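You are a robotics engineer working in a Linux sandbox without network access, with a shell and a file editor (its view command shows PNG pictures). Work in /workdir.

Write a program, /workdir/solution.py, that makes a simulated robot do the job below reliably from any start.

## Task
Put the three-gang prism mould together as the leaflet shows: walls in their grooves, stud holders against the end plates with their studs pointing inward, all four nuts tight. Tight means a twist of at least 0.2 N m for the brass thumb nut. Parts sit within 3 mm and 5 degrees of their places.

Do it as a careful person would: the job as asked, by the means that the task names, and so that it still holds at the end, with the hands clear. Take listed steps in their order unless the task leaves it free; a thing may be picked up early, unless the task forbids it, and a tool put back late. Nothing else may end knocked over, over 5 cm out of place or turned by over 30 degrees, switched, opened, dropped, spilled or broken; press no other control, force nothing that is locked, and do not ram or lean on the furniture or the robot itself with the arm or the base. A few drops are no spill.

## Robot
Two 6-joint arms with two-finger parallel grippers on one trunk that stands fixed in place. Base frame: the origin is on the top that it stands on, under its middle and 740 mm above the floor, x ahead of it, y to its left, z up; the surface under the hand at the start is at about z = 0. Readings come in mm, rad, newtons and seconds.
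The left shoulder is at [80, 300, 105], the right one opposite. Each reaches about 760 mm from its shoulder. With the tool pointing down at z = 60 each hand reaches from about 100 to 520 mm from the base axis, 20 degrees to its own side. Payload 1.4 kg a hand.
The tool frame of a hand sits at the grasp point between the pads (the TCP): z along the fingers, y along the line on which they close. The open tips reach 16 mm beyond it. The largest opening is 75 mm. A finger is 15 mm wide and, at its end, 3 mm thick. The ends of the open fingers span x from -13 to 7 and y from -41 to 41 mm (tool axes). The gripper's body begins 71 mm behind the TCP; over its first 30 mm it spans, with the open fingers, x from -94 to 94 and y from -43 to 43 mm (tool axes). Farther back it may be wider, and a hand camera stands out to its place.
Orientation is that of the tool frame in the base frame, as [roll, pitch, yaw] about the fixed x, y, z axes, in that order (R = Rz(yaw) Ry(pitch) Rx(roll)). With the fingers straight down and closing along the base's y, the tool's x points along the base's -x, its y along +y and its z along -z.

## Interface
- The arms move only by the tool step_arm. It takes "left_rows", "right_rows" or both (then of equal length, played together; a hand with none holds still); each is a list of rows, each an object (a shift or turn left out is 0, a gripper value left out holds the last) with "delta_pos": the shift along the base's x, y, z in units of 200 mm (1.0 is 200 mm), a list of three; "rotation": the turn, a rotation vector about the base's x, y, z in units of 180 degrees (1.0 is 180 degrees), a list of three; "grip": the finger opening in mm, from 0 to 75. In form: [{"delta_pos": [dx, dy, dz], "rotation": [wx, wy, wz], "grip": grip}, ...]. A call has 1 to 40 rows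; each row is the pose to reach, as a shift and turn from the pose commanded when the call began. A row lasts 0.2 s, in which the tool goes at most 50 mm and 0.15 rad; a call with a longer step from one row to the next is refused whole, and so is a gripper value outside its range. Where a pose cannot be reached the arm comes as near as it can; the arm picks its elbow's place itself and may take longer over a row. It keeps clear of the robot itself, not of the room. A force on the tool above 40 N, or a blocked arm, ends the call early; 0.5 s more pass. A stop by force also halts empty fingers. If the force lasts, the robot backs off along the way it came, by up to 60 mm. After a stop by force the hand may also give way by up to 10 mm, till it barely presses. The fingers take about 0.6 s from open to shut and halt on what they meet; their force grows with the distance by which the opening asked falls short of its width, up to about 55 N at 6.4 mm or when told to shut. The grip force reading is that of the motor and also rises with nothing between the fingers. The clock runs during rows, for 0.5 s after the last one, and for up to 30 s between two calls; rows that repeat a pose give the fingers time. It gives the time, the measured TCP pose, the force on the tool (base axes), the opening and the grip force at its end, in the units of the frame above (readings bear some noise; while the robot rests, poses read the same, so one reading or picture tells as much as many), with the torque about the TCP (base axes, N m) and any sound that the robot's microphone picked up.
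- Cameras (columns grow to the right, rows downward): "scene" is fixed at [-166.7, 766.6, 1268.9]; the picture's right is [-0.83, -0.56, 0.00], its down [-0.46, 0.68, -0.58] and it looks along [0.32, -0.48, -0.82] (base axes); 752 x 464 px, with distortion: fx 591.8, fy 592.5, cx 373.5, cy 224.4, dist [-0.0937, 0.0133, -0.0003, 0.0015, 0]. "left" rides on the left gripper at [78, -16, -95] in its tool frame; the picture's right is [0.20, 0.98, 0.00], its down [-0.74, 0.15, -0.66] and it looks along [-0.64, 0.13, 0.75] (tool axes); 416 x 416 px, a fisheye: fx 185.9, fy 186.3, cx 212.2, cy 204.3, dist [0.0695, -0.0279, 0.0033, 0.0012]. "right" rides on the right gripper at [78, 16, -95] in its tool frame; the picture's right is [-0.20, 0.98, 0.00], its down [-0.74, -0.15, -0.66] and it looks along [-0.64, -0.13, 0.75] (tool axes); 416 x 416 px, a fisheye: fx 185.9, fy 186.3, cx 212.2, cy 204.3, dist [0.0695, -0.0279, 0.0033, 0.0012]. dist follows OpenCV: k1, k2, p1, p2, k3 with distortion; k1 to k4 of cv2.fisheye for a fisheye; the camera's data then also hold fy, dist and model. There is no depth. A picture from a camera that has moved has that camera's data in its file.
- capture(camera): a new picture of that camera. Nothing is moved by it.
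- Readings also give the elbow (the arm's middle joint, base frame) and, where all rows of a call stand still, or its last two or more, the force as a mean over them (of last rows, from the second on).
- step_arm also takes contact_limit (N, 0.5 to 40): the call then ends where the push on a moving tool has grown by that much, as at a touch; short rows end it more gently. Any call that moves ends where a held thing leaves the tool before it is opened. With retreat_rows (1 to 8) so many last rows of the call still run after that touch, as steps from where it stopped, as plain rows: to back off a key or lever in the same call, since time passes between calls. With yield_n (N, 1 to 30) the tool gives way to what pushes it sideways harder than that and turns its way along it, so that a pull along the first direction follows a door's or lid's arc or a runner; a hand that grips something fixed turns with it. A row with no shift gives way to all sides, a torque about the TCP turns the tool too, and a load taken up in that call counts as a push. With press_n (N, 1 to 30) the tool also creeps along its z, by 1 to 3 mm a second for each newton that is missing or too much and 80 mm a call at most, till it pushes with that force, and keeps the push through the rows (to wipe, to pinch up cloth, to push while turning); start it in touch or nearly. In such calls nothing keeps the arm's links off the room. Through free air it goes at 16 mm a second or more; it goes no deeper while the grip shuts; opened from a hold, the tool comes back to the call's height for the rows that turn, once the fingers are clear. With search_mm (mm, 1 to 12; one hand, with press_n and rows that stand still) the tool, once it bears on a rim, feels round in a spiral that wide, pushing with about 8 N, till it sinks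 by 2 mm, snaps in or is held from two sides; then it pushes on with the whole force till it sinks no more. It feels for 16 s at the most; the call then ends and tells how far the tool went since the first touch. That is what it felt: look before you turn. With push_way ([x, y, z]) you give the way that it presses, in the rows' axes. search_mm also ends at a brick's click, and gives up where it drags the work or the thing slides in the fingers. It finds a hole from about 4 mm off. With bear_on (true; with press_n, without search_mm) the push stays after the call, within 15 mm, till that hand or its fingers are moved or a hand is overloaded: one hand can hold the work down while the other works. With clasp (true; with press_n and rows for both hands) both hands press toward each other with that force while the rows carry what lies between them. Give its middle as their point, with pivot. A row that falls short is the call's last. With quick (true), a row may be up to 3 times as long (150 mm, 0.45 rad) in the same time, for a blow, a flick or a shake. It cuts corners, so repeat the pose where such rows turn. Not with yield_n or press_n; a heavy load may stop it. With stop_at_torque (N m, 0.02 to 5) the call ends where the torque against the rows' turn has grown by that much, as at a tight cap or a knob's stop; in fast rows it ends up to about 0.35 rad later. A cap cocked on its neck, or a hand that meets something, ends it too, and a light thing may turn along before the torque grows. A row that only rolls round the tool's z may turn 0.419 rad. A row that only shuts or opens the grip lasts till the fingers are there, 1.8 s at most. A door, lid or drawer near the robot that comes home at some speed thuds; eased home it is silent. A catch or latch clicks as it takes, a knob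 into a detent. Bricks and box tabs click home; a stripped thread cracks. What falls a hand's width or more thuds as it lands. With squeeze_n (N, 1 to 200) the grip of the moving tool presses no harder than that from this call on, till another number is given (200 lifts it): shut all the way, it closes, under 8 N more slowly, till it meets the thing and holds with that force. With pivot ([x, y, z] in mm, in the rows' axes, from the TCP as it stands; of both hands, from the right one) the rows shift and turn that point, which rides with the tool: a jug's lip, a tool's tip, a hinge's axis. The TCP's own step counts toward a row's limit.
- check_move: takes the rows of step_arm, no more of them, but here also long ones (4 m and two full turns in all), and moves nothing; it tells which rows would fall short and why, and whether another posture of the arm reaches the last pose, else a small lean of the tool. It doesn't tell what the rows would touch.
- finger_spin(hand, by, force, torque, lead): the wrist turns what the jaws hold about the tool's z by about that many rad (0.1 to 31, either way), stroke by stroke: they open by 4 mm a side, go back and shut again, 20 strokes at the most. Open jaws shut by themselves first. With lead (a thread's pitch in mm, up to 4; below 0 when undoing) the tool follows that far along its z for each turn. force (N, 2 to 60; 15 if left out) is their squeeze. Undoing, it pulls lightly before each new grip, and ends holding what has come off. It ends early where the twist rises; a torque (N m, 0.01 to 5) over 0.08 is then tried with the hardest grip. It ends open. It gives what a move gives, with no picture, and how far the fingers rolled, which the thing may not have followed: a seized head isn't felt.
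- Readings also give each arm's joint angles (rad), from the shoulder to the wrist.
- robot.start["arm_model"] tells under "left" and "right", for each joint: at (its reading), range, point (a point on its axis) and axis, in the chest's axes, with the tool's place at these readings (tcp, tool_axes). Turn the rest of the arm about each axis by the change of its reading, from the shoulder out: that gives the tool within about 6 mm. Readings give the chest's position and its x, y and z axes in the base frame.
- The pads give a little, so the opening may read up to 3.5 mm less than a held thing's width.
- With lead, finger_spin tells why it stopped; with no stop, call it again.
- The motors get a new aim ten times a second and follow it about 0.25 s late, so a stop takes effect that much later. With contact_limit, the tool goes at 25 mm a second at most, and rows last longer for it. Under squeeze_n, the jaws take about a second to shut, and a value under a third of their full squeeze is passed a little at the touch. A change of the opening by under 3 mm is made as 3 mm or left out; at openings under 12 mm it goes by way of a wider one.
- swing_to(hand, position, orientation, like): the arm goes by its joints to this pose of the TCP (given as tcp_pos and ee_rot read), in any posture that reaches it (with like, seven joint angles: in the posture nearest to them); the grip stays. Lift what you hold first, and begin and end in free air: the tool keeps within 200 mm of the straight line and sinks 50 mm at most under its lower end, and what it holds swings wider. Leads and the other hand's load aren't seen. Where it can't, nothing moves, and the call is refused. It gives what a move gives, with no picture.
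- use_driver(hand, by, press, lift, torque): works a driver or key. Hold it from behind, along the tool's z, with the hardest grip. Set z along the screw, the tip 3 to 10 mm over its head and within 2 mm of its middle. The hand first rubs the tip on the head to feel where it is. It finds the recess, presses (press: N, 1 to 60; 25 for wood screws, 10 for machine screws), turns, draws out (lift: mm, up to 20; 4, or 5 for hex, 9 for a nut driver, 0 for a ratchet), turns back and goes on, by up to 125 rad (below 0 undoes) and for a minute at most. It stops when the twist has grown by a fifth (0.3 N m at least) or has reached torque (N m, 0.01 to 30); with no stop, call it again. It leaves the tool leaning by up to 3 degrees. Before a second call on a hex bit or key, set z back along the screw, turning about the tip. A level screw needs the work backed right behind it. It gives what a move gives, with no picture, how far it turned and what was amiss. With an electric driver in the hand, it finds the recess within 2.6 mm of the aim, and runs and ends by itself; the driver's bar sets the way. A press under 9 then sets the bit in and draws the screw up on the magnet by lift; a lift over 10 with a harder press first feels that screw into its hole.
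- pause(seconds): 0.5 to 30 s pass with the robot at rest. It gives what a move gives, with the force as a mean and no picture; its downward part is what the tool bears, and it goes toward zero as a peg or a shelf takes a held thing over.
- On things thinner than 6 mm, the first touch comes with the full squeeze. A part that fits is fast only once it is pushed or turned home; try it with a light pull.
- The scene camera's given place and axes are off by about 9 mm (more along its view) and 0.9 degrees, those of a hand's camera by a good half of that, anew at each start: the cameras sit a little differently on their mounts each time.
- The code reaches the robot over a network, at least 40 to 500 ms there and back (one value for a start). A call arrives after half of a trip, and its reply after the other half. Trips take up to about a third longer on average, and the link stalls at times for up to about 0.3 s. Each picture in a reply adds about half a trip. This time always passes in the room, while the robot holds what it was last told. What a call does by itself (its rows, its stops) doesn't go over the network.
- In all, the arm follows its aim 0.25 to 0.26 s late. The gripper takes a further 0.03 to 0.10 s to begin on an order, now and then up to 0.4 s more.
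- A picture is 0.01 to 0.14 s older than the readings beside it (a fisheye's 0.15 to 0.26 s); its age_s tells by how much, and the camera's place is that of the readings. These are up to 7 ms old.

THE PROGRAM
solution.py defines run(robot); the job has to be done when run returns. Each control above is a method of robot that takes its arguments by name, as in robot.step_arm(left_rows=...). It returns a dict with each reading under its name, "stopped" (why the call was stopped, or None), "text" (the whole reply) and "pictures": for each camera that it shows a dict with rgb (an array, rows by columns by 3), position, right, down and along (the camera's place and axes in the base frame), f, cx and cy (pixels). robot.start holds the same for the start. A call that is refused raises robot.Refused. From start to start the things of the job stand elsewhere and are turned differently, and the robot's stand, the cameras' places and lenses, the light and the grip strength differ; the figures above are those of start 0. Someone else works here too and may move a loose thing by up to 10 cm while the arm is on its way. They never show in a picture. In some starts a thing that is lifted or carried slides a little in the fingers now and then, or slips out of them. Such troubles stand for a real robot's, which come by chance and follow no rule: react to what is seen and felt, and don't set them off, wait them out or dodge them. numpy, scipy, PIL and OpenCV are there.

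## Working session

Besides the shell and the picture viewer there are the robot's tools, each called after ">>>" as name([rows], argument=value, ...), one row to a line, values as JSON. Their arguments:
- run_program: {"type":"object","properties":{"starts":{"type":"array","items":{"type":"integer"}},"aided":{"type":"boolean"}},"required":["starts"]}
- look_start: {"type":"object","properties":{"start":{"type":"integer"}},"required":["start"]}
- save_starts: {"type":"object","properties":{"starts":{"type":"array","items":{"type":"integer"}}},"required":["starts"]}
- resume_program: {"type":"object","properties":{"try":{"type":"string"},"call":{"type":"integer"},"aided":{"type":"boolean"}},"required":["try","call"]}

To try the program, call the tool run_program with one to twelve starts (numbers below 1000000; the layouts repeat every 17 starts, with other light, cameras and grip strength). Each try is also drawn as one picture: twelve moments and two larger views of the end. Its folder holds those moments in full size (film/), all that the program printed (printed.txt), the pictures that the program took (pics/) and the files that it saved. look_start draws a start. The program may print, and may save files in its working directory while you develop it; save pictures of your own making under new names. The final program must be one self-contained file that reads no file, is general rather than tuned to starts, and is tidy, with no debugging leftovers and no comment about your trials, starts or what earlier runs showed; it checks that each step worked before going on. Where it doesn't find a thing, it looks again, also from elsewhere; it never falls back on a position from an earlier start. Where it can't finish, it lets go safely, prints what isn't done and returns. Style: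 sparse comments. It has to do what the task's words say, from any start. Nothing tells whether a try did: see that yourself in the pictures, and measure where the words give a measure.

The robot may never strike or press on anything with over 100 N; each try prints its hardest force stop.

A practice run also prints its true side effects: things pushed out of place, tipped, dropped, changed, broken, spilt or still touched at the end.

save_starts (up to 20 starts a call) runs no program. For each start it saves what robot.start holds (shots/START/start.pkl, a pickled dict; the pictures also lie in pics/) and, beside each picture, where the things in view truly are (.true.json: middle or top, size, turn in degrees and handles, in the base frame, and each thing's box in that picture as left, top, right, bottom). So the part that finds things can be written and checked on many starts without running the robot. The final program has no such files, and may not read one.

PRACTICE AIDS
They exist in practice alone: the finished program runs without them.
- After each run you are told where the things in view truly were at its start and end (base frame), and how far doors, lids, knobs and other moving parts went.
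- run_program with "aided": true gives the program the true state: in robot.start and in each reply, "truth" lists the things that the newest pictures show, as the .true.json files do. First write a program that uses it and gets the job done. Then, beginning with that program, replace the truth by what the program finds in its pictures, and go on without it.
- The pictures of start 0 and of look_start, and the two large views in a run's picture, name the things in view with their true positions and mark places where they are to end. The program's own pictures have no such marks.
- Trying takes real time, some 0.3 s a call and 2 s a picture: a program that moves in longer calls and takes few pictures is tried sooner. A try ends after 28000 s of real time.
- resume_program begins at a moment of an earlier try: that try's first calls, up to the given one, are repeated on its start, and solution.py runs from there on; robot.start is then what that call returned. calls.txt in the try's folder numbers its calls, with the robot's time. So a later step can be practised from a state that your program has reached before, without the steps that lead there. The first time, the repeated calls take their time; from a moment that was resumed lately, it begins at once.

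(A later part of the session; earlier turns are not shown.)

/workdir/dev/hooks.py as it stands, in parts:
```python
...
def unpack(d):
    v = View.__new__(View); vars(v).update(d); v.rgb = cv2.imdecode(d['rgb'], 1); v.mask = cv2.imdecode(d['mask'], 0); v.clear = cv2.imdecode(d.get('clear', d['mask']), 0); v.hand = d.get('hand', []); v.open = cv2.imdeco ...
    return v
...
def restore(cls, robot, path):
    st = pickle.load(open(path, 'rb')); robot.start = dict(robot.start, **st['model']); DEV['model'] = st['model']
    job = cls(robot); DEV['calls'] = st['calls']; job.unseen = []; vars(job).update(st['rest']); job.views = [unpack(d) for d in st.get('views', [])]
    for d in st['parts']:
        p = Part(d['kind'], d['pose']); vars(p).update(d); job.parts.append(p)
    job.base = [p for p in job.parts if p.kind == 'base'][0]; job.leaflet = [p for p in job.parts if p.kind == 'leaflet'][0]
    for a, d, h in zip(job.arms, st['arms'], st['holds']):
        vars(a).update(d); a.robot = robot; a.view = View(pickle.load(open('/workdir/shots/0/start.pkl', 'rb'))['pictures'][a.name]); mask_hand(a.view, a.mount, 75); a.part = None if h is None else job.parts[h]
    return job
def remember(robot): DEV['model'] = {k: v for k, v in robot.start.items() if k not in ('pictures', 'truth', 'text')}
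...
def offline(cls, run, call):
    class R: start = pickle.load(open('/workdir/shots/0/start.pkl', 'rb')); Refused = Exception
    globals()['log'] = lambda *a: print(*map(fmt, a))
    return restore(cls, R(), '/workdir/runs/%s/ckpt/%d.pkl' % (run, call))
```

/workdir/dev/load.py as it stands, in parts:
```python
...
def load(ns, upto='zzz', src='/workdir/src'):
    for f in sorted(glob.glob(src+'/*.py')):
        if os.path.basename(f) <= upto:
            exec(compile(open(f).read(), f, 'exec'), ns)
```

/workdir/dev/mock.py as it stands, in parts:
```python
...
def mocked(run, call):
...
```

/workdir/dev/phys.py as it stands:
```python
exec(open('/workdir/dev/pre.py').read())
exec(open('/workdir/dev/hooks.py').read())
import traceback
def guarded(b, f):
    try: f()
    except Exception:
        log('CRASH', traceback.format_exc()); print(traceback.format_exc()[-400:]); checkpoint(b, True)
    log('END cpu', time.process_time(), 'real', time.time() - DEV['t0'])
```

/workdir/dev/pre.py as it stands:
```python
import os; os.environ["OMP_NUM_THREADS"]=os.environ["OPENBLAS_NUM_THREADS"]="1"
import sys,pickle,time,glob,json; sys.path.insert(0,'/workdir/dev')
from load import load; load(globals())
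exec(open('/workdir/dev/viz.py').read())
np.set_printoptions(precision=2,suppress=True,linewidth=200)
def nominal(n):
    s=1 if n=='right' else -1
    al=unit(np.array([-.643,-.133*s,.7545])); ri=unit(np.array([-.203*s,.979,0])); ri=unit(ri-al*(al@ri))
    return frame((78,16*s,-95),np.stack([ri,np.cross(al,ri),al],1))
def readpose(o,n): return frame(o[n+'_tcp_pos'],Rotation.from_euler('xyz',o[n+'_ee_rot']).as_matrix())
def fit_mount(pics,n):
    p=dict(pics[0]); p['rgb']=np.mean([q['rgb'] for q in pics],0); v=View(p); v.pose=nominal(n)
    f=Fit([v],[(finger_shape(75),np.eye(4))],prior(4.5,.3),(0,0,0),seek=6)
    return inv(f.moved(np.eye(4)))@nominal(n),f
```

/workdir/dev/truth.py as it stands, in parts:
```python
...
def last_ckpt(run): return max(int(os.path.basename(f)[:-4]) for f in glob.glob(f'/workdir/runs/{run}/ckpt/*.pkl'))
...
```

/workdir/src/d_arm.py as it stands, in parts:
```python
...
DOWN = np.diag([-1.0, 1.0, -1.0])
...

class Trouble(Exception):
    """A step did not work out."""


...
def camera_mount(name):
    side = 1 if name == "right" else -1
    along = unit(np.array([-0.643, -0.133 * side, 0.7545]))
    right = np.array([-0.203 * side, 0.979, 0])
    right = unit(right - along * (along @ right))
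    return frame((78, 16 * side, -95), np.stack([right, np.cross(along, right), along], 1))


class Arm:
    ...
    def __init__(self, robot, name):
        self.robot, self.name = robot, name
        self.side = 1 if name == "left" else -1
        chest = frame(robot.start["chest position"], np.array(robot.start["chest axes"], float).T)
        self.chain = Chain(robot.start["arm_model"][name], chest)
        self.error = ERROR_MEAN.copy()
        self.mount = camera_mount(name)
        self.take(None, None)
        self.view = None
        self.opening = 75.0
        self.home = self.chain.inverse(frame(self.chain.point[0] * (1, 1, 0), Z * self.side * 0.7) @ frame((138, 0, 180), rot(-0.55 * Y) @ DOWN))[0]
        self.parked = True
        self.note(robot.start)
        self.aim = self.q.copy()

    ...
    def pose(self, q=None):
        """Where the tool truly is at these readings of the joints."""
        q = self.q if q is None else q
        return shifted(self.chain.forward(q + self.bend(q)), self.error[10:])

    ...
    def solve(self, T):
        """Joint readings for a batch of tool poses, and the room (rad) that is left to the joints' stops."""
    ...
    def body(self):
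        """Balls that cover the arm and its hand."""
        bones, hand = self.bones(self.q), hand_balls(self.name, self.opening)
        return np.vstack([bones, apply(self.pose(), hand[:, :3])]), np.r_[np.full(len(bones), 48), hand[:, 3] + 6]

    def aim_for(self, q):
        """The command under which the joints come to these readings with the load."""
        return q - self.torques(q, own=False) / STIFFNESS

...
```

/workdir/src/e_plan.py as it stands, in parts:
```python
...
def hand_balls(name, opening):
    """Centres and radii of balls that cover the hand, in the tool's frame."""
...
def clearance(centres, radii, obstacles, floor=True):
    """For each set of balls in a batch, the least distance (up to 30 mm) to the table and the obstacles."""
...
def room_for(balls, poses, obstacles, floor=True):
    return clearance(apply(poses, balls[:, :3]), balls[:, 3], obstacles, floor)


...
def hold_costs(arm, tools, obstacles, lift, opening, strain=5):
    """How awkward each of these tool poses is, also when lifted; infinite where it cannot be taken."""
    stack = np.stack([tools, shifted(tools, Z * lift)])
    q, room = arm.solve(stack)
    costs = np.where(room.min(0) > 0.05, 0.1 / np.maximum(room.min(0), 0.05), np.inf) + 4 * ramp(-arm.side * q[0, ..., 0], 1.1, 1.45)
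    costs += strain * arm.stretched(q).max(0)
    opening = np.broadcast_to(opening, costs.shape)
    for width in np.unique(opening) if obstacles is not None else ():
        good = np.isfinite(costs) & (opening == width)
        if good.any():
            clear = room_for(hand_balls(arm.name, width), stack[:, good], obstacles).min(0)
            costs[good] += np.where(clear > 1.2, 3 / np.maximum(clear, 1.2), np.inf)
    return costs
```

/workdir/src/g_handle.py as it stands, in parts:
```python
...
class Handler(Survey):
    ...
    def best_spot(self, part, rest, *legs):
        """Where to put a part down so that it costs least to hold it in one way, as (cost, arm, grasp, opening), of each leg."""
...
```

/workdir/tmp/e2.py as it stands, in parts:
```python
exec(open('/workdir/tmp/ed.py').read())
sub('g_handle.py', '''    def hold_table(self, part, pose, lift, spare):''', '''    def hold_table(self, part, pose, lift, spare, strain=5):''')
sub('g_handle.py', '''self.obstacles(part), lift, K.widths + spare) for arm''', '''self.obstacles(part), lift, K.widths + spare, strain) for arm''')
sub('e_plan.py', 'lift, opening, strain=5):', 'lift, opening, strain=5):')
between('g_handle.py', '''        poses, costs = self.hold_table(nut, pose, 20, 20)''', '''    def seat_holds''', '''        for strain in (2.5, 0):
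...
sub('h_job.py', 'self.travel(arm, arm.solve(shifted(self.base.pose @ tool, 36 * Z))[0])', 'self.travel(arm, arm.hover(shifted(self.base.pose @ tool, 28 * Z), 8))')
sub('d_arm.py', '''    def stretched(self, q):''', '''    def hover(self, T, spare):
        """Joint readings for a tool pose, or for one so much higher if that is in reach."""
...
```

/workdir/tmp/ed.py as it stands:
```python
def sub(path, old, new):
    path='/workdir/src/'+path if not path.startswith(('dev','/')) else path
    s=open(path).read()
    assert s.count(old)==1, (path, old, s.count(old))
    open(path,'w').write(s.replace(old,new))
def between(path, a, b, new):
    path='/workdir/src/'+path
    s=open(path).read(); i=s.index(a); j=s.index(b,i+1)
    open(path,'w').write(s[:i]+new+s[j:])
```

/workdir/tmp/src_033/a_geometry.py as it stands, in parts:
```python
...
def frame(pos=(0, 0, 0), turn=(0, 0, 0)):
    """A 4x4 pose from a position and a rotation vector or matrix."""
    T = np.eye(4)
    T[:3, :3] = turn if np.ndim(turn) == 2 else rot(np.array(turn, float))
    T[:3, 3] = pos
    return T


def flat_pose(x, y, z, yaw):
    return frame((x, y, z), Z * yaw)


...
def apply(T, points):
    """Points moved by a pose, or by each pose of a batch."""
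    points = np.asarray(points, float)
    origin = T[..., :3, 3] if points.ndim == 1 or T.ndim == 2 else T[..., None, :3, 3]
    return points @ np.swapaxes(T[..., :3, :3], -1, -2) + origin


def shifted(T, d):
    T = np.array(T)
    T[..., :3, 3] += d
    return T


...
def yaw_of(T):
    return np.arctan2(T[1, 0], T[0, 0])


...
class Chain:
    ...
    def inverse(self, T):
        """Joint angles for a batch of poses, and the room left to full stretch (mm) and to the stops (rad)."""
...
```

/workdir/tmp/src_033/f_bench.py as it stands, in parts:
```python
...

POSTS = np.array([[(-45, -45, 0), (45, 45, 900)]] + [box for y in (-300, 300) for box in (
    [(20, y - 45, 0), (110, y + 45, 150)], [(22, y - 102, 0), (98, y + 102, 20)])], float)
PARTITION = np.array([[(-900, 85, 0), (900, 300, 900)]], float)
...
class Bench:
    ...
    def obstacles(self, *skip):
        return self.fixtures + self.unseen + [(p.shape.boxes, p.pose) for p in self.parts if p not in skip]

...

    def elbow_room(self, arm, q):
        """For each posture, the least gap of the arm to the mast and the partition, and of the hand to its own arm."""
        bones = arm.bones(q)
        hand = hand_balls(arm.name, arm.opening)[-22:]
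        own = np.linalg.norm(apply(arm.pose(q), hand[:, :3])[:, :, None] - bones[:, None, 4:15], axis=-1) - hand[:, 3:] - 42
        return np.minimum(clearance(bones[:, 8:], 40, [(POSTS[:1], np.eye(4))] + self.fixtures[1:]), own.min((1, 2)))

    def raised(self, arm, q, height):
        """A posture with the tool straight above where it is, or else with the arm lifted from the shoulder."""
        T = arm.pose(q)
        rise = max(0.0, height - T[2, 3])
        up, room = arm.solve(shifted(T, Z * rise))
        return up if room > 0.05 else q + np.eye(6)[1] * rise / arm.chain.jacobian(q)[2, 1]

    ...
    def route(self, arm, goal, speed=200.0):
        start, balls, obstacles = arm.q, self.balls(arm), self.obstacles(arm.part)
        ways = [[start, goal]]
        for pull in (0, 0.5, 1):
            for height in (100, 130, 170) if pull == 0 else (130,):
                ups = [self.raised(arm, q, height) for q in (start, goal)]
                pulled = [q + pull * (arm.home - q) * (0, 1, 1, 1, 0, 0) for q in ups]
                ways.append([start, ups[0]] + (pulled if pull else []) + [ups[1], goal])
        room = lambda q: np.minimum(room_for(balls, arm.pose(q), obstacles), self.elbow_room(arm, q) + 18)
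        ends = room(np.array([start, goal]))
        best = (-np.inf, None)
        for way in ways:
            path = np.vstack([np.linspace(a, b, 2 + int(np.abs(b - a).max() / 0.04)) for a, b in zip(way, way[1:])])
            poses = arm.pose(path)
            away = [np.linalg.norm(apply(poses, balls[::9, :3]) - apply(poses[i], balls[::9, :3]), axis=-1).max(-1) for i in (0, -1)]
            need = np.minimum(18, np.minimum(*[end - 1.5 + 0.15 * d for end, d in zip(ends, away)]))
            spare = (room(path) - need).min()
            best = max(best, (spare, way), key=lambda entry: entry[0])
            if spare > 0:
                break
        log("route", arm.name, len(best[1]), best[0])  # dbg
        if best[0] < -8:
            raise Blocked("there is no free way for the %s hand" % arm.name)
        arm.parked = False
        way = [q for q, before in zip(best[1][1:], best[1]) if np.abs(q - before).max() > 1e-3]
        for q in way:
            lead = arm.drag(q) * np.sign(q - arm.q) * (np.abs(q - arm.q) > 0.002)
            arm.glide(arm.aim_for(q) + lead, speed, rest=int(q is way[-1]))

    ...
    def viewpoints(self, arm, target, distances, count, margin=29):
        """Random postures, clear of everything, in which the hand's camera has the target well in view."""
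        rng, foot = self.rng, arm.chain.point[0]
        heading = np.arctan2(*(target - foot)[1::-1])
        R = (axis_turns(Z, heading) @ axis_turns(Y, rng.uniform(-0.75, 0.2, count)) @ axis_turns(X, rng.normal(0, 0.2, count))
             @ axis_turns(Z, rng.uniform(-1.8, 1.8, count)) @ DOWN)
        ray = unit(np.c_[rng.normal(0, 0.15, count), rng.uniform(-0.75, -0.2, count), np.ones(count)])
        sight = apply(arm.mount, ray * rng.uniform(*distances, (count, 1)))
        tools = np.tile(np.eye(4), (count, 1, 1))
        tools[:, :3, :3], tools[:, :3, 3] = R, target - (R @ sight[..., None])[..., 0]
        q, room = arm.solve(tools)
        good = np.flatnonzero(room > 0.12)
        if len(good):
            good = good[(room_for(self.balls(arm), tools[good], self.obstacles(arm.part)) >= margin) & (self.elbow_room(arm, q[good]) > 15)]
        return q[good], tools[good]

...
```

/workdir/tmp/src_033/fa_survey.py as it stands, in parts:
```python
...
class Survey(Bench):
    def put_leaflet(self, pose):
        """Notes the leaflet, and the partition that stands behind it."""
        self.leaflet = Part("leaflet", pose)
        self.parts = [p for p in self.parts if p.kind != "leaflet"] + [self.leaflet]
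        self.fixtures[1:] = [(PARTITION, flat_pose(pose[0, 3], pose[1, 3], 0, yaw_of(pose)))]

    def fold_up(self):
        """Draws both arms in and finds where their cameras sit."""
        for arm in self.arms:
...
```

```bash
cd /workdir; grep -E "PLAN bar|RESULT bar|TROUBLE|OFFSET|held wide|INSPECT bar" runs/033_start41/log.txt | sed -n '/PLAN bar/,$p' | sed '/INSPECT bar/q' | cut -c1-190; echo; grep -E "PLAN bar|RESULT bar|TROUBLE|OFFSET|held wide|INSPECT bar|PLAN nut" runs/033_start47/log.txt | sed -n '/PLAN bar/,/PLAN nut/p' | cut -c1-190
```

```text
[915 1700s] PLAN bar 5.78 right [ 253.14 -524.21    0.  ] [ 0.31  0.   -0.95] [405.89  46.68  50.  ] True [5.78 6.01]
[932 1725s] OFFSET [ 2.58  1.44 -4.81] [ 0.13  0.67 -0.12] [-2.2 -1.5 -4. ]
[934 1727s] OFFSET [-0.36  2.95 20.  ] [0.65 0.82 0.13] [ 2.2  2.3 -2.9]
[936 1730s] OFFSET [ 0.39 -0.98 25.34] [-0.25 -0.41 -0.08] [ 0.   0.9 -1.9]
[938 1732s] OFFSET [-0.18  0.33 20.67] [-0.08  0.13  0.05] [-3.4 -2.8 -4.1]
[941 1742s] OFFSET [ 1.88 -2.78 18.98] [ 0.01 -1.49  0.55] [-2.7 -3.5 -2.4]
[941 1742s] RESULT bar 0 0 [ 1.88 -2.78 18.98] [ 0.01 -1.49  0.55]
[944 1745s] OFFSET [0.89 1.54 1.13] [-0.12  0.45 -0.33] [-3.4 -5.3 -6.4]
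[946 1747s] OFFSET [-1.2   3.25 19.91] [0.96 0.79 0.19] [-4.6 -3.6 -6. ]
[948 1750s] OFFSET [ 3.31 -0.11 27.6 ] [-0.68 -0.82 -0.19] [-0.7  0.4 -3.2]
[950 1752s] OFFSET [-0.95 -0.29 20.58] [0.2  0.04 0.07] [-1.5 -1.2 -4.1]
[953 1762s] OFFSET [ 0.09 -2.85 19.05] [-0.03 -1.29  0.68] [2.8 2.4 1.4]
[953 1762s] RESULT bar 1 0 [ 0.09 -2.85 19.05] [-0.03 -1.29  0.68]
[956 1765s] OFFSET [2.19 2.29 0.33] [-0.24  0.23 -0.14] [-1.5 -2.1 -5.4]
[958 1768s] OFFSET [ 0.13  2.47 24.97] [ 0.57  0.31 -0.06] [-3.1 -2.1 -5.1]
[960 1770s] OFFSET [ 2.99  2.16 18.79] [0.07 0.11 0.33] [-2.1  0.  -3. ]
[962 1773s] OFFSET [-0.08 -0.18 18.97] [0.02 0.25 0.08] [-2.5 -2.8 -3.8]
[965 1782s] OFFSET [ 0.79 -2.57 18.9 ] [-0.05 -1.11  0.55] [-5.6 -5.9 -3.5]
[965 1782s] RESULT bar 2 0 [ 0.79 -2.57 18.9 ] [-0.05 -1.11  0.55]
[968 1786s] OFFSET [1.13 2.13 0.64] [-0.14  0.15 -0.33] [-0.5 -2.2 -3.4]
[970 1788s] OFFSET [ 0.3   2.68 20.96] [0.85 0.79 0.15] [-5.1 -5.5 -7. ]
[972 1790s] OFFSET [ 1.02 -0.11 23.79] [-0.33 -0.51  0.09] [ 3.4  2.9 -1.9]
[975 1800s] OFFSET [ 1.43 -1.95 19.16] [ 0.06 -1.7   0.57] [-3.2 -3.5 -1.7]
[975 1800s] RESULT bar 3 0 [ 1.43 -1.95 19.16] [ 0.06 -1.7   0.57]
[976 1802s] TROUBLE the clamp bar does not go in
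[980 1811s] held wide [-2.54  0.22 -0.42 -0.28  0.36 -0.16] 0.77 0.64 0.64
[986 1820s] PLAN bar 9.10 right [ 290.89 -479.47    0.  ] [ 0.31  0.   -0.95] [405.89  46.68  50.  ] True [9.1 9.9]
[999 1837s] OFFSET [ 2.1   3.2  -0.22] [-0.13  0.3  -0.23] [-4.7 -5.8 -6.6]
[1001 1840s] OFFSET [-0.66  2.58 22.86] [0.49 0.23 0.2 ] [ 1.9  1.5 -1.6]
[1003 1842s] OFFSET [-0.46  0.59 20.4 ] [0.27 0.48 0.01] [-4.8 -4.2 -5.6]
[1006 1852s] OFFSET [ 1.35 -2.42 19.13] [ 0.03 -1.46  0.58] [-0.4  0.  -2.1]
[1006 1852s] RESULT bar 0 0 [ 1.35 -2.42 19.13] [ 0.03 -1.46  0.58]
[1009 1855s] OFFSET [2.06 1.22 0.72] [-0.06  0.53 -0.25] [-4.3 -4.9 -6.4]
[1011 1858s] OFFSET [ 0.7   3.23 23.52] [ 0.27  0.36 -0.17] [-1.9 -0.3 -3.4]
[1013 1860s] OFFSET [-0.08 -2.01 23.89] [ 0.22 -0.16 -0.01] [-1.7 -0.4 -3.7]
[1015 1862s] OFFSET [ 0.07  1.77 17.02] [0.07 0.22 0.07] [ 1.5  3.1 -1.6]
[1017 1865s] OFFSET [-0.64 -2.82 19.18] [ 0.48 -0.06  0.25] [-4.  -2.6 -4.2]
[1019 1868s] OFFSET [-0.06  0.65 19.76] [-0.13 -0.    0.35] [ 0.9  1.3 -3.4]
[1022 1877s] OFFSET [0.22 1.57 1.28] [-0.   -1.29  0.47] [-0.5 -0.5 -0.9]
[1022 1877s] RESULT bar 1 0 [0.22 1.57 1.28] [-0.   -1.29  0.47]
[1025 1880s] INSPECT bar [-0.94  0.16  1.33] [-0.03  0.17  0.41] 0.89 108.13

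[523 875s] PLAN bar 5.10 right [ 310.33 -430.61    0.  ] [ 0.31  0.   -0.95] [355.89  72.75  50.  ] True [5.1  5.23]
[539 895s] OFFSET [ 3.18  3.75 -0.72] [-0.15  0.55 -0.25] [-3.1 -4.1 -4.8]
[541 898s] OFFSET [ 0.67  2.01 25.83] [0.06 0.59 0.33] [-0.4  1.2 -2.7]
[543 900s] OFFSET [-1.19  1.02 18.74] [0.17 0.05 0.17] [-3.9 -5.  -5.7]
[545 902s] OFFSET [-1.23  0.94 19.62] [ 0.31 -0.26 -0.2 ] [ 1.1  2.  -2.9]
[547 905s] OFFSET [ 0.89  0.68 22.8 ] [-0.25  0.12  0.24] [ 0.   1.2 -1.8]
[549 907s] OFFSET [-0.08 -1.66 21.52] [-0.05 -0.01 -0.09] [ 0.2 -0.4 -3.5]
[552 916s] OFFSET [ 0.32 -2.95 18.27] [ 0.04 -1.43  0.49] [ 0.1 -0.6 -2.2]
[552 916s] RESULT bar 0 0 [ 0.32 -2.95 18.27] [ 0.04 -1.43  0.49]
[555 919s] OFFSET [0.69 1.69 0.1 ] [-0.49  0.56 -0.18] [-3.6 -5.9 -6.6]
[557 921s] OFFSET [ 0.59  1.85 26.06] [0.27 0.33 0.38] [ 0.1  1.2 -1.2]
[559 923s] OFFSET [-0.35  0.86 18.27] [ 0.08  0.36 -0.13] [ 4.3  7.8 -0.8]
[562 932s] OFFSET [ 0.27 -0.28  0.7 ] [ 0.12 -1.48  0.48] [ 1.4  1.4 -0.1]
[562 932s] RESULT bar 1 0 [ 0.27 -0.28  0.7 ] [ 0.12 -1.48  0.48]
[565 935s] INSPECT bar [-1.19  0.22  0.8 ] [-0.03 -0.14  0.47] 0.91 108.86
[565 935s] PLAN bar 2.77 right [ 291.92 -554.59    0.  ] [ 0.  0. -1.] [ 363.43 -117.1    50.  ] True [2.77]
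[582 960s] OFFSET [ 1.77 -0.01  1.22] [0.36 0.17 0.05] [-4.6 -2.9 -5.3]
[584 963s] OFFSET [ 0.07  2.89 26.74] [0.24 0.02 0.25] [-0.2  0.2 -1.9]
[586 965s] OFFSET [ 0.31  0.27 21.67] [ 0.02  0.08 -0.03] [-0.4  1.  -2.5]
[589 974s] OFFSET [-0.36  0.48  2.9 ] [ 0.05 -0.35  0.22] [-0.3 -0.3  0.2]
[589 974s] RESULT bar 0 0 [-0.36  0.48  2.9 ] [ 0.05 -0.35  0.22]
[593 984s] OFFSET [-0.11 -0.34  5.45] [-2.53  0.22  0.29] [ 0.7  0.8 -0.5]
[593 984s] RESULT bar 0 1 [-0.11 -0.34  5.45] [-2.53  0.22  0.29]
[596 987s] OFFSET [ 0.52 -0.15 -0.78] [ 3.06  0.45 -0.18] [-4.9 -1.4 -6.2]
[598 990s] OFFSET [-1.44  3.01 27.43] [ 0.41  0.29 -0.2 ] [ 0.1  0.1 -2.4]
[600 992s] OFFSET [ 1.13 -1.37 22.06] [0.07 0.03 0.04] [-0.7 -0.2 -2.8]
[602 994s] OFFSET [-1.37  0.76 20.71] [ 0.19 -0.01 -0.21] [-1.1  0.3 -2.5]
[604 996s] OFFSET [ 0.26  0.17 21.36] [-0.18 -0.07  0.16] [-5.  -0.7 -4.5]
[607 1005s] OFFSET [ 0.16 -0.46  4.42] [-1.23 -0.85  0.77] [ 0.6 -0.5 -0.5]
[607 1005s] RESULT bar 1 0 [ 0.16 -0.46  4.42] [-1.23 -0.85  0.77]
[611 1015s] OFFSET [-0.37 -1.38  4.47] [-1.38 -0.43  0.01] [ 0.1  0.1 -1.1]
[611 1015s] RESULT bar 1 1 [-0.37 -1.38  4.47] [-1.38 -0.43  0.01]
[614 1018s] INSPECT bar [0.92 0.03 1.18] [-0.15  0.41 -0.39] 0.96 102.99
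[614 1018s] PLAN nut 2.05 left [161.99  69.09   0.  ] [ 0.1   0.   -0.99] [305.93  70.76  60.  ] True [2.05 2.05 2.47 2.06]
```

```bash
cd /workdir; grep -H "other arm" runs/03*/log.txt | cut -c1-330 | head -40; echo; grep -h "TEXT" runs/033*/log.txt | sed 's/^[^]]*] //; s/[-0-9.]\+/N/g' | cut -c1-150 | sort | uniq -c | sort -rn | head -30; grep -h INSPECT runs/03[23]*/log.txt | awk '{print $4, $(NF-1)}' | sort | awk '{a[$1]=a[$1]" "$2} END {for (k in a) print k, substr(a[k],1,120)}'
```

```text
runs/033_start42/log.txt:[1154 2135s] TEXT left hand out of reach, approached as far as the arm can: row 32 (row 32: the arm would meet the other arm; short by 7.0 mm and 0.017 rad) | stops so far: 1, the hardest at 40 N
runs/033_start42/log.txt:[1324 2613s] TEXT right hand out of reach, approached as far as the arm can: row 21 (row 21: the arm would meet the other arm; short by 7.0 mm and 0.017 rad) | stops so far: 1, the hardest at 40 N
runs/033_start42/log.txt:[1686 3641s] TEXT left hand out of reach, approached as far as the arm can: row 22 (row 22: the arm would meet the other arm; short by 4.0 mm and 0.0 rad) | stops so far: 1, the hardest at 40 N
runs/033_start42/log.txt:[1866 4153s] TEXT left hand out of reach, approached as far as the arm can: row 30 (row 30: the arm would meet the other arm; short by 28.0 mm and 0.052 rad) | stops so far: 1, the hardest at 40 N
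runs/033_start43/log.txt:[98 294s] TEXT left hand out of reach, approached as far as the arm can: row 10 (row 10: the arm would meet the other arm; short by 12.0 mm and 0.017 rad) | the right forearm leant on something, up to 5 N
runs/033_start44/log.txt:[87 199s] TEXT left hand out of reach, approached as far as the arm can: row 30 (row 30: the arm would meet the other arm; short by 8.0 mm and 0.017 rad) | the right forearm leant on something, up to 5 N
runs/033_start48/log.txt:[711 1407s] TEXT left hand out of reach, approached as far as the arm can: row 22 (row 22: the arm would meet the other arm; short by 4.0 mm and 0.0 rad)
runs/033_start49/log.txt:[129 323s] TEXT left hand out of reach, approached as far as the arm can: row 34 (row 34: the arm would meet the other arm; short by 12.0 mm and 0.035 rad)
runs/033_start49/log.txt:[131 325s] TEXT left hand out of reach, approached as far as the arm can: row 2 (row 2: the arm would meet the other arm; short by 16.0 mm and 0.017 rad)
runs/033_start49/log.txt:[134 329s] TEXT left hand out of reach, approached as far as the arm can: row 2 (row 2: the arm would meet the other arm; short by 11.0 mm and 0.017 rad)
runs/033_start49/log.txt:[136 331s] TEXT left hand out of reach, approached as far as the arm can: row 2 (row 2: the arm would meet the other arm; short by 11.0 mm and 0.017 rad)
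runs/033_start49/log.txt:[140 340s] TEXT left hand out of reach, approached as far as the arm can: row 3 (row 3: the arm would meet the other arm; short by 11.0 mm and 0.017 rad)

    463 TEXT stops so far: N, the hardest at N N
     12 TEXT stopped in row N (right hand): the torque grew by the amount asked; the commanded pose is now the measured one
     11 TEXT stopped in row N (left hand): the torque grew by the amount asked; the commanded pose is now the measured one
      7 TEXT stopped in row N (right hand): the held thing left the tool; the commanded pose is now the measured one
      6 TEXT left hand out of reach, approached as far as the arm can: row N (row N: the arm would meet the other arm; short by N mm and N rad)
      3 TEXT stopped in row N (left hand): the held thing left the tool; the commanded pose is now the measured one
      3 TEXT left hand out of reach, approached as far as the arm can: row N (row N: the arm would meet the other arm; short by N mm and N rad) | stops so far
      2 TEXT left hand out of reach, approached as far as the arm can: row N (row N: the arm would meet the other arm; short by N mm and N rad) | the right fo
      1 TEXT stops so far: N, the hardest at N N | stopped in row N (left hand): the force on the tool passed its limit at N N (the readings are from after th
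      1 TEXT right hand out of reach, approached as far as the arm can: row N (row N: the arm would meet the robot's body; short by N mm and N rad)
      1 TEXT right hand out of reach, approached as far as the arm can: row N (row N: the arm would meet the other arm; short by N mm and N rad) | stops so fa
      1 TEXT left hand out of reach, approached as far as the arm can: row N (row N: the arm can't take that pose from this posture; short by N mm and N rad)
end  0.78 0.79 0.80 0.82 0.83 0.84 0.84 0.86 0.86 0.86 0.87 0.87 0.87 0.87 0.88 0.88 0.89 0.89 0.93 0.93 0.93 0.94 0.94 0.94
wall  0.88 0.90 0.92 0.94 0.94 0.95 0.96 0.96 0.96 0.96 0.96 0.96 0.96 0.96 0.97 0.97 0.97 0.97 0.97 0.97 0.98 0.98 0.98 0.98
holder  0.72 0.74 0.74 0.76 0.78 0.79 0.80 0.80 0.82 0.82 0.82 0.82 0.83 0.83 0.83 0.83 0.83 0.83 0.83 0.83 0.84 0.84 0.84 0.85
bar  0.45 0.85 0.86 0.87 0.89 0.91 0.91 0.92 0.93 0.94 0.94 0.95 0.95 0.96 0.96 0.99
```

```bash
cd /workdir; sed -n 80,90p runs/033_start44/calls.txt | cut -c1-250; grep -E "^\[(8[0-9]|9[0-2]) " runs/033_start44/log.txt | cut -c1-250; ls runs/033_start44/pics | sort -n | sed -n 55,75p; grep -l "leant" runs/*/log.txt; grep -h "leant" runs/*/log.txt | cut -c1-250 | head
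```

```text
80 164.7 s capture
81 172.9 s step_arm
82 180.6 s step_arm
83 180.7 s capture
84 189.9 s step_arm
85 192.2 s step_arm
86 192.3 s capture
87 199.3 s step_arm
88 200.1 s swing_to
89 200.2 s capture
90 202.5 s step_arm
[80 165s] explore 8.92 49.75
[80 165s] bench 1.00 624 600 384
[80 165s] route right 6 -75.02
[80 165s] route right 2 11.72
[81 173s] route left 2 10.60
[83 181s] explore 5.90 47.17
[83 181s] bench 1.00 624 600 384
[83 181s] route left 2 5.19
[86 192s] explore 4.47 39.04
[86 192s] bench 1.00 636 600 384
[86 192s] route left 2 12.00
[87 199s] TEXT left hand out of reach, approached as far as the arm can: row 30 (row 30: the arm would meet the other arm; short by 8.0 mm and 0.017 rad) | the right forearm leant on something, up to 5 N
[89 200s] explore 5.24 36.22
[89 200s] bench 1.00 636 600 384
[89 200s] route left 2 12.00
[91 202s] explore 4.42 31.85
[91 202s] bench 1.00 636 600 384
[91 202s] route left 2 12.00
079_left.json
079_left.png
081_left.json
081_left.png
084_left.json
084_left.png
086_left.json
086_left.png
088_left.json
088_left.png
092_right.json
092_right.png
095_right.json
095_right.png
100_right.json
100_right.png
104_left.json
104_left.png
108_left.json
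108_left.png
112_left.json
runs/026_start18/log.txt
runs/027_start18/log.txt
runs/033_start43/log.txt
runs/033_start44/log.txt
[3 4s] TEXT the right forearm leant on something, up to 22 N | stops so far: 1 | stopped in row 7 (right hand): the arm was blocked; the commanded pose is now the measured one
[15 23s] TEXT the right forearm leant on something, up to 24 N | stops so far: 1 | stopped in row 4 (right hand): the arm was blocked; the commanded pose is now the measured one
[98 294s] TEXT left hand out of reach, approached as far as the arm can: row 10 (row 10: the arm would meet the other arm; short by 12.0 mm and 0.017 rad) | the right forearm leant on something, up to 5 N
[87 199s] TEXT left hand out of reach, approached as far as the arm can: row 30 (row 30: the arm would meet the other arm; short by 8.0 mm and 0.017 rad) | the right forearm leant on something, up to 5 N
```

```bash
cd /workdir; cat > tmp/t5.py <<'EOF'
exec(open('/workdir/dev/phys.py').read())
exec(open('/workdir/dev/truth.py').read())
for run,calls in (('033_start44',[88]),('033_start43',[99]),('033_start48',[712]),('033_start49',[130,132,135]),('033_start42',[1155,1325,1687,1867])):
    b=offline(Job,run,last_ckpt(run))
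    for c in calls:
        fs=[f for k in range(c-1,c+3) for f in glob.glob(f'/workdir/runs/{run}/pics/{k:03d}_[lr]*.json')]
        if not fs: continue
        j=json.load(open(fs[0])); n='left' if 'left.json' in fs[0] else 'right'
        a=b.arms[n=='right']; o=b.arms[n!='right']
        T=frame(j['position'],np.stack([j['right'],j['down'],j['along']],1))@inv(camera_mount(n))
        a.q=a.chain.inverse(T)[0]; o.q=o.home
        A,ra=a.body(); O,ro=o.body()
        D=np.linalg.norm(A[:,None]-O,axis=-1)-ra[:,None]-ro
        i,k=np.unravel_index(D.argmin(),D.shape)
        print(run,c,os.path.basename(fs[0]),a.q,T[:3,3],'gap',D.min().round(1),i,len(A),A[i],ra[i],k,O[k],ro[k])
EOF
python3 tmp/t5.py
```

```text
033_start44 88 088_left.json [-0.83  0.27  1.3   1.36  1.32  0.9 ] [354.51 514.39 190.78] gap 461.8 9 323 [ 86.36 322.2  141.78] 48.0 15 [ -76.95 -189.49  292.26] 48.0
033_start43 99 099_right.json [ 2.41 -0.26  1.94  1.4   1.44 -0.8 ] [ -72.07 -168.26  147.59] gap 233.3 26 323 [-121.67 -134.57  322.83] 48.0 15 [-72.3  189.15 287.89] 48.0
033_start48 712 712_right.json [-0.12  0.13  2.38  1.06  2.06 -0.72] [ 177.05 -418.93   30.57] gap 426.2 12 323 [ 103.93 -302.26  256.92] 48.0 15 [-76.23 187.   286.35] 48.0
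033_start49 130 129_left.json [-0.49  0.28  1.77  1.02  1.45 -1.41] [354.9  484.83  54.62] gap 449.4 10 323 [ 90.81 319.96 176.05] 48.0 15 [ -66.06 -190.3   287.73] 48.0
033_start49 132 134_left.json [0.66 0.52 1.18 1.29 1.6  0.51] [365.79  42.34 118.6 ] gap 308.0 317 323 [260.63  44.   206.19] 34.0 12 [  -3.32 -243.14  209.78] 48.0
033_start49 135 134_left.json [0.66 0.52 1.18 1.29 1.6  0.51] [365.79  42.34 118.6 ] gap 308.0 317 323 [260.63  44.   206.19] 34.0 12 [  -3.32 -243.14  209.78] 48.0
033_start42 1155 1156_left.json [0.7  0.75 0.93 1.24 1.76 0.97] [424.78 -12.64  89.13] gap 290.1 317 323 [328.3  -47.17 160.74] 34.0 7 [  70.39 -309.62  105.35] 48.0
033_start42 1325 1325_left.json [-2.34 -0.56  1.85  1.4   1.24  0.8 ] [  3.21 479.11 242.04] gap 361.5 15 323 [148.34 210.02 331.33] 48.0 15 [ -75.94 -186.33  287.3 ] 48.0
033_start42 1687 1689_right.json [ 1.39 -0.55  2.15  1.37  1.53  1.56] [  40.6  -126.02  147.55] gap 227.8 317 323 [ -42.31 -119.76  247.03] 34.0 15 [-66.2  186.16 289.46] 48.0
033_start42 1867 1866_right.json [ 0.47 -0.15  2.05  1.27  1.03  0.39] [ 180.36 -127.42  137.48] gap 322.9 317 323 [ 119.98 -170.14  241.29] 34.0 15 [-66.2  186.16 289.46] 48.0
```

```bash
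cd /workdir; cat > tmp/t5.py <<'EOF'
exec(open('/workdir/dev/phys.py').read())
exec(open('/workdir/dev/truth.py').read())
for run,calls in (('033_start44',[87]),('033_start43',[98]),('033_start48',[711]),('033_start49',[129,131,134]),('033_start42',[1154,1324,1686,1866])):
    b=offline(Job,run,last_ckpt(run))
    for c in calls:
      print(run,c)
      for f in sorted(glob.glob(f'/workdir/runs/{run}/dbg/*.pkl')):
        k=int(os.path.basename(f)[:4])
        if not c-4<=k<=c+3 or '+' in f: continue
        v=unpack(pickle.load(open(f,'rb'))['view'])
        for a,o in (b.arms,b.arms[::-1]):
            q=a.solve(v.pose@inv(a.mount))[0]
            if np.abs(a.pose(q)-v.pose@inv(a.mount)).max()>2: continue
            a.q=q; o.q=o.home
            A,ra=a.body(); O,ro=o.body()
            D=np.linalg.norm(A[:,None]-O,axis=-1)-ra[:,None]-ro
            i,m=np.unravel_index(D.argmin(),D.shape)
            print('  ',os.path.basename(f),a.name,a.q,a.pose()[:3,3],'gap',D.min().round(1),i,len(A),A[i],ra[i],m,O[m],ro[m])
EOF
python3 tmp/t5.py
```

```text
033_start44 87
   0083_survey.pkl left [ 2.56 -0.64  2.17  1.24  1.73 -0.93] [-30.42 154.78 163.09] gap 277.3 282 323 [-27.05 131.38 226.39] 6.0 15 [ -76.95 -189.49  292.26] 48.0
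   0086_survey.pkl left [-1.48 -0.55  2.13  1.35  1.82  0.77] [ 59.83 445.96 145.18] gap 300.6 15 323 [ 55.87 182.23 330.53] 48.0 15 [ -76.95 -189.49  292.26] 48.0
   0089_survey.pkl left [1.33 0.66 0.84 1.17 1.09 1.12] [  81.5  -208.56  193.85] gap 10.5 32 323 [  65.3  -233.85  195.09] 6.0 11 [   6.74 -259.9   188.32] 48.0
   0089_survey.pkl right [ 0.91 -0.08  1.9   2.04  1.57  0.83] [  83.64 -216.18  194.98] gap 275.6 317 323 [  38.   -152.91  297.79] 34.0 15 [-65.05 189.34 287.29] 48.0
033_start43 98
   0095_survey.pkl left [-0.25 -0.83  2.05  1.29  1.46  1.67] [238.76 291.74 233.2 ] gap 351.1 15 323 [-110.18  255.82  284.56] 48.0 15 [ -70.07 -189.41  289.17] 48.0
   0097_survey.pkl left [0.81 0.77 0.69 0.99 1.31 1.18] [ 390.45 -169.42  189.64] gap 175.5 317 323 [ 292.06 -150.12  270.9 ] 34.0 316 [ 164.45 -344.51  249.28] 24.0
   0097_survey.pkl right [0.68 0.62 0.94 1.76 2.21 0.01] [ 384.73 -165.63  188.17] gap 305.7 322 323 [363.9  -20.96 338.5 ] 68.0 322 [109.96 338.24 378.46] 68.0
   0100_survey.pkl left [1.38 0.64 0.59 1.37 1.52 1.89] [ 112.32 -217.85  255.68] gap -28.2 317 323 [  39.81 -218.15  362.44] 34.0 19 [   2.5  -250.49  341.02] 48.0
   0100_survey.pkl right [ 1.29 -0.07  1.56  2.12  1.78  0.39] [ 105.98 -214.89  256.22] gap 236.7 322 323 [110.89 -83.67 419.67] 68.0 17 [-48.12 209.54 305.18] 48.0
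033_start48 711
   0708_survey.pkl left [-2.32 -0.56  2.04  1.34  1.56  1.45] [-38.45 463.95 181.65] gap 350.4 15 323 [137.03 208.5  327.7 ] 48.0 15 [ -66.21 -187.03  289.03] 48.0
   0710_survey.pkl left [-0.11  0.55  0.82  1.39  1.76 -0.14] [482.98 382.06 204.53] gap 440.4 10 323 [113.97 303.74 168.9 ] 48.0 15 [ -66.21 -187.03  289.03] 48.0
   0714_survey.pkl left [ 0.28 -0.25  1.88  0.97  1.34  1.55] [337.31 133.26 212.99] gap 349.7 317 323 [271.48  92.47 316.23] 34.0 18 [ -17.83 -227.79  323.57] 48.0
033_start49 129
   0127_held_end.pkl left [-0.25  0.03  2.15  1.14  1.61 -0.31] [215.4  362.94  52.56] gap 422.2 13 323 [ 79.6  307.04 292.03] 48.0 15 [ -66.06 -190.3   287.73] 48.0
033_start49 131
   0127_held_end.pkl left [-0.25  0.03  2.15  1.14  1.61 -0.31] [215.4  362.94  52.56] gap 422.2 13 323 [ 79.6  307.04 292.03] 48.0 15 [ -66.06 -190.3   287.73] 48.0
   0133_held_end.pkl left [ 1.58  0.75  0.94  1.39  1.76 -1.54] [ 124.97 -150.48   97.18] gap -14.5 26 323 [  48.19 -193.47  254.81] 48.0 13 [ -24.23 -225.53  235.76] 48.0
   0133_held_end.pkl right [ 1.63 -0.56  2.34  1.27  1.81 -1.99] [ 132.33 -153.09  102.62] gap 243.6 26 323 [  53.6  -123.02  266.68] 48.0 15 [-76.19 190.26 285.34] 48.0
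033_start49 134
   0133_held_end.pkl left [ 1.58  0.75  0.94  1.39  1.76 -1.54] [ 124.97 -150.48   97.18] gap -14.5 26 323 [  48.19 -193.47  254.81] 48.0 13 [ -24.23 -225.53  235.76] 48.0
   0133_held_end.pkl right [ 1.63 -0.56  2.34  1.27  1.81 -1.99] [ 132.33 -153.09  102.62] gap 243.6 26 323 [  53.6  -123.02  266.68] 48.0 15 [-76.19 190.26 285.34] 48.0
033_start42 1154
   1150_survey.pkl right [ 1.97 -0.82  2.25  1.13  1.38 -1.38] [  -4.02 -114.98  170.95] gap 247.5 154 323 [ 10.48 -99.99 233.64] 6.0 15 [-66.2  186.16 289.46] 48.0
   1153_survey.pkl left [-1.22 -0.21  1.66  1.38  1.69 -1.3 ] [ 85.37 552.17 227.64] gap 377.9 15 323 [ 52.57 263.04 365.68] 48.0 15 [ -75.94 -186.33  287.3 ] 48.0
   1156_survey.pkl left [1.33 0.6  1.01 0.91 1.   0.85] [  77.52 -215.05  185.53] gap -2.8 32 323 [  54.18 -236.91  191.54] 6.0 11 [   7.68 -256.78  183.33] 48.0
   1156_survey.pkl right [ 0.87 -0.07  1.96  2.03  1.59  1.19] [  78.21 -220.55  185.61] gap 251.5 317 323 [  42.32 -128.55  268.71] 34.0 15 [-66.2  186.16 289.46] 48.0
033_start42 1324
   1320_survey.pkl left [-0.13 -0.06  1.5   1.33  1.04  0.1 ] [337.39 249.61 240.25] gap 410.2 13 323 [ 72.68 297.52 295.78] 48.0 15 [ -75.94 -186.33  287.3 ] 48.0
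   1323_survey.pkl right [-0.25 -0.16  1.72  0.9   1.52  1.23] [ 414.58 -336.06  231.05] gap 396.4 14 323 [  40.22 -292.99  328.9 ] 48.0 15 [-66.2  186.16 289.46] 48.0
   1327_survey.pkl right [0.27 0.02 1.75 1.37 1.3  0.39] [ 270.41 -179.13  147.79] gap 371.1 317 323 [ 195.49 -181.85  252.84] 34.0 15 [-66.2  186.16 289.46] 48.0
033_start42 1686
   1682_survey.pkl left [ 1.79  1.03  0.23  1.87  1.37 -1.7 ] [ -18.76 -154.62  127.32] gap -81.0 26 323 [ -46.2  -193.66  299.65] 48.0 17 [ -51.77 -206.7   304.59] 48.0
   1682_survey.pkl right [ 2.2  -0.44  2.15  1.32  1.46 -0.94] [ -22.03 -152.34  126.41] gap 220.7 26 323 [ -65.02 -130.36  299.58] 48.0 15 [-66.2  186.16 289.46] 48.0
   1688_survey.pkl left [1.4  0.54 0.83 1.29 1.5  1.76] [ 104.55 -195.45  225.8 ] gap -19.5 317 323 [  29.61 -195.08  330.88] 34.0 19 [  -3.42 -247.45  339.17] 48.0
   1688_survey.pkl right [ 1.17 -0.09  1.65  1.99  1.73  0.51] [ 109.24 -197.87  224.17] gap 236.5 322 323 [130.77 -86.12 400.27] 68.0 17 [-42.02 206.52 306.77] 48.0
033_start42 1866
   1862_survey.pkl right [0.13 0.48 1.09 0.96 1.34 0.81] [ 533.7  -162.62  194.99] gap 422.0 11 323 [ 126.42 -287.42  205.88] 48.0 15 [-66.2  186.16 289.46] 48.0
   1865_survey.pkl left [-1.4  -0.11  1.85  1.39  1.6   0.99] [123.86 496.89 144.18] gap 404.6 14 323 [ 64.2  292.13 332.57] 48.0 15 [ -75.94 -186.33  287.3 ] 48.0
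   1868_survey.pkl left [1.33 0.66 0.78 1.31 1.14 1.37] [  80.08 -193.97  205.12] gap 5.6 317 323 [  32.73 -163.62  321.28] 34.0 18 [ -27.59 -227.08  321.88] 48.0
   1868_survey.pkl right [ 0.97 -0.09  1.8   1.96  1.49  0.65] [  82.99 -198.11  202.84] gap 272.2 322 323 [ 180.35 -106.4   364.31] 68.0 17 [-42.02 206.52 306.77] 48.0
```

```bash
cd /workdir; grep -nE "TROUBLE|PLAN|CHECKP|route" runs/033_start43/log.txt | awk '/no free way/{c++} c<3' | tail -30 | cut -c1-200; ls runs/033_start43/ckpt | sort -n | tr '\n' ' '
```

```text
312:[221 531s] route left 4 1.50
315:[223 534s] TROUBLE stopped in row 4 (left hand): the held thing left the tool; the commanded pose is now the measured one
316:[223 534s] CHECKPOINT 223
319:[224 536s] route left 2 12.00
323:[226 538s] PLAN wall 5.71 left [438.38 242.43   0.  ] [ 0.1   0.   -0.99] [347.54 -30.95  10.  ] True [ 5.71  6.1  20.72]
324:[227 541s] route left 2 7.83
335:[236 554s] route left 4 1.50
361:[256 592s] CHECKPOINT 256
362:[256 592s] PLAN wall 1.39 left [227.84 219.85   0.  ] [ 0.1   0.   -0.99] [298.47 -40.58  10.  ] True [ 1.39 17.45]
363:[257 594s] route left 2 1.94
375:[267 608s] route left 4 1.35
412:[294 664s] route left 4 -2.02
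416:[298 672s] route left 4 -1.36
420:[302 681s] route left 4 -4.45
424:[306 689s] TROUBLE the wall cannot be set in as it is held
425:[306 689s] CHECKPOINT 306
427:[307 693s] route left 4 0.60
432:[317 717s] PLAN wall 4.56 left [291.2  451.01   0.  ] [ 0.21  0.   -0.98] [298.47 -40.58  10.  ] True [ 4.56 19.74]
433:[318 719s] route left 4 1.50
444:[330 738s] route left 4 1.50
461:[344 769s] CHECKPOINT 344
462:[344 769s] PLAN wall 7.93 left [141.21 207.83   0.  ] [-0.5   0.   -0.87] [320. 390.   0.] False [17.12  7.93]
463:[345 772s] route left 4 1.50
475:[358 791s] route left 6 -15.88
476:[358 791s] TROUBLE there is no free way for the left hand
477:[358 791s] CHECKPOINT 358
479:[359 795s] route left 6 -14.13
480:[359 795s] TROUBLE there is no free way for the left hand
481:[359 795s] CHECKPOINT 359
483:[360 796s] route left 6 -14.11
107.pkl 138.pkl 160.pkl 185.pkl 210.pkl 223.pkl 256.pkl 306.pkl 344.pkl 358.pkl 359.pkl 360.pkl 361.pkl 362.pkl 363.pkl 364.pkl 365.pkl 366.pkl 367.pkl 368.pkl 369.pkl 370.pkl 371.pkl 372.pkl 408.pkl 
```

```bash
cd /workdir; cat > tmp/e3.py <<'EOF'
exec(open('/workdir/tmp/ed.py').read())
sub('d_arm.py', '''

class Trouble(Exception):''', '''
PARKING = 0.7
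MAST = np.array([[(-45, -45, 0), (45, 45, 900)]], float)
PARKED_ARM = np.array([[(-240, -68, 140), (195, 68, 460)], [(-110, -68, 0), (60, 68, 140)]], float)


class Trouble(Exception):'''.replace('\nPARKING','PARKING',1).replace('PARKING','\nPARKING',1))
sub('d_arm.py', '''        self.home = self.chain.inverse(frame(self.chain.point[0] * (1, 1, 0), Z * self.side * 0.7) @ frame((138, 0, 180), rot(-0.55 * Y) @ DOWN))[0]
''', '''        foot = self.chain.point[0] * (1, 1, 0)
        self.home = self.chain.inverse(frame(foot, Z * self.side * PARKING) @ frame((138, 0, 180), rot(-0.55 * Y) @ DOWN))[0]
        self.fence = [(PARKED_ARM, frame(foot * (1, -1, 0), -Z * self.side * PARKING)), (MAST, np.eye(4))]
''')
sub('d_arm.py', '''    def aim_for(self, q):''', '''    def elbow_room(self, q):
        """For each posture, the least gap of the arm to the other arm, the mast and the partition, and of the hand to its own arm."""
        bones, hand = self.bones(q), hand_balls(self.name, self.opening)[-22:]
        own = np.linalg.norm(apply(self.pose(q), hand[:, :3])[:, :, None] - bones[:, None, 4:15], axis=-1) - hand[:, 3:] - 42
        return np.minimum(clearance(bones[:, 8:], 40, self.fence), own.min((1, 2)))

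    def aim_for(self, q):''')
between('f_bench.py', '    def elbow_room(self, arm, q):', '    def raised(', '')
sub('f_bench.py', 'self.elbow_room(arm, q) + 18', 'arm.elbow_room(q) + 18')
sub('f_bench.py', '''            good = good[(room_for(self.balls(arm), tools[good], self.obstacles(arm.part)) >= margin) & (self.elbow_room(arm, q[good]) > 15)]''',
 '''            room = room_for(self.balls(arm), tools[good], self.obstacles(arm.part) + arm.fence[:1])
            good = good[(room >= margin) & (arm.elbow_room(q[good]) > 15)]''')
sub('f_bench.py', 'self.balls(arm), self.obstacles(arm.part)\n', 'self.balls(arm), self.obstacles(arm.part) + arm.fence[:1]\n')
sub('f_bench.py', '''POSTS = np.array([[(-45, -45, 0), (45, 45, 900)]] + [box''', '''POSTS = np.array([*MAST] + [box''')
sub('fa_survey.py', '''        self.fixtures[1:] = [(PARTITION, flat_pose(pose[0, 3], pose[1, 3], 0, yaw_of(pose)))]
''', '''        self.fixtures[1:] = [(PARTITION, flat_pose(pose[0, 3], pose[1, 3], 0, yaw_of(pose)))]
        for arm in self.arms:
            arm.fence[2:] = self.fixtures[1:]
''')
sub('e_plan.py', '''            clear = room_for(hand_balls(arm.name, width), stack[:, good], obstacles).min(0)
''', '''            clear = room_for(hand_balls(arm.name, width), stack[:, good], obstacles + arm.fence[:1]).min(0)
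            clear = np.minimum(clear, arm.elbow_room(q[0, good]) + 6)
''')
sub('dev/hooks.py', '''a.part = None if h is None else job.parts[h]
''', '''a.part = None if h is None else job.parts[h]; a.fence[2:] = job.fixtures[1:]
    for p in job.parts:
        if hasattr(p, 'tight'): p.fast = p.tight or p.kind == 'holder' and p.seat is not None; del p.tight
''')
EOF
python3 tmp/e3.py; sed -n 1,22p src/d_arm.py; cat > tmp/t6.py <<'EOF'
exec(open('/workdir/dev/mock.py').read())
b,m=mocked('033_start43',359)
a=b.arms[0]; print(a.q,a.pose()[:3,3],a.part.pose[:3,3], a.chain.point[0])
balls=b.balls(a); obs=b.obstacles(a.part)
for h in (0,100,130,170,220):
    q=b.raised(a,a.q,h)
    print(h,q,a.pose(q)[:3,3],[round(float(room_for(balls,a.pose(q)[None],[o],False)[0])) for o in obs[:3]],a.elbow_room(q[None]),a.solve(a.pose(q))[1])
grasp=inv(a.held); spot=b.best_spot(a.part,np.eye(4),[(0,a,grasp,20)])[1]; print(spot[:3,3]); goal=a.solve(shifted(spot,22*Z)@grasp)[0]; print(goal)
ups=[b.raised(a,q,130) for q in (a.q,goal)]
path=np.linspace(*ups,12)
print(np.array([room_for(balls,a.pose(path),[o],False) for o in obs[:2]]), a.elbow_room(path))
EOF
python3 tmp/t6.py
```

```text
# ---------------------------------------------------------------- one arm

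DOWN = np.diag([-1.0, 1.0, -1.0])
STIFFNESS = np.array([80.0, 80.0, 80.0, 10.0, 10.0, 10.0])
FRICTION = np.array([6, 11, 10, 7, 7, 7]) / 1000
# Joint offsets (rad), give of the four loaded joints (rad per N m) and shift of the arm's foot (mm).
ERROR_MEAN = np.r_[np.zeros(6), 0.0015, 0.008, 0.011, 0.015, np.zeros(3)]
ERROR_SPREAD = np.r_[0.02, 0.02, 0.03, 0.045, 0.035, 0.035, 0.002, 0.004, 0.008, 0.01, 8, 5, 6]

PARKING = 0.7
MAST = np.array([[(-45, -45, 0), (45, 45, 900)]], float)
PARKED_ARM = np.array([[(-240, -68, 140), (195, 68, 460)], [(-110, -68, 0), (60, 68, 140)]], float)


class Trouble(Exception):
    """A step did not work out."""


class Blocked(Trouble):
    """A move was not begun, for want of room."""
[ 1.24  0.06  2.16  1.42  1.7  -0.39] [140.43 200.71  83.88] [140.94 202.93  24.37] [ 59.9 299.9  64.1]
0 [ 1.24  0.06  2.16  1.42  1.7  -0.39] [140.44 200.71  83.89] [22, 30, 30] [10.56] 0.11887747931094905
100 [ 1.24  0.04  2.12  1.48  1.7  -0.39] [140.44 200.71 100.01] [22, 30, 30] [12.78] 0.051488191466218636
130 [ 1.24 -0.41  2.16  1.42  1.7  -0.39] [138.6  206.15 130.17] [28, 30, 30] [8.58] 0.11887004250484723
170 [ 1.24 -0.82  2.16  1.42  1.7  -0.39] [132.39 225.54 164.39] [21, 30, 30] [7.6] 0.11887398493983081
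220 [ 1.24 -1.33  2.16  1.42  1.7  -0.39] [120.11 264.17 192.59] [17, 30, 30] [7.56] -0.9149459662844752
[320. 240.   0.]
[-0.27  0.05  2.28  0.84  0.97  1.45]
[[ 27.83   3.82 -20.94  -2.02  28.23  30.    30.    30.    30.    30.    30.    30.  ]
 [ 30.    30.    30.    30.    30.    30.    30.    30.    30.    30.    30.    30.  ]] [ 8.58 -2.22 -0.15 14.13 30.   30.   30.   30.   30.   30.   30.   30.  ]
```

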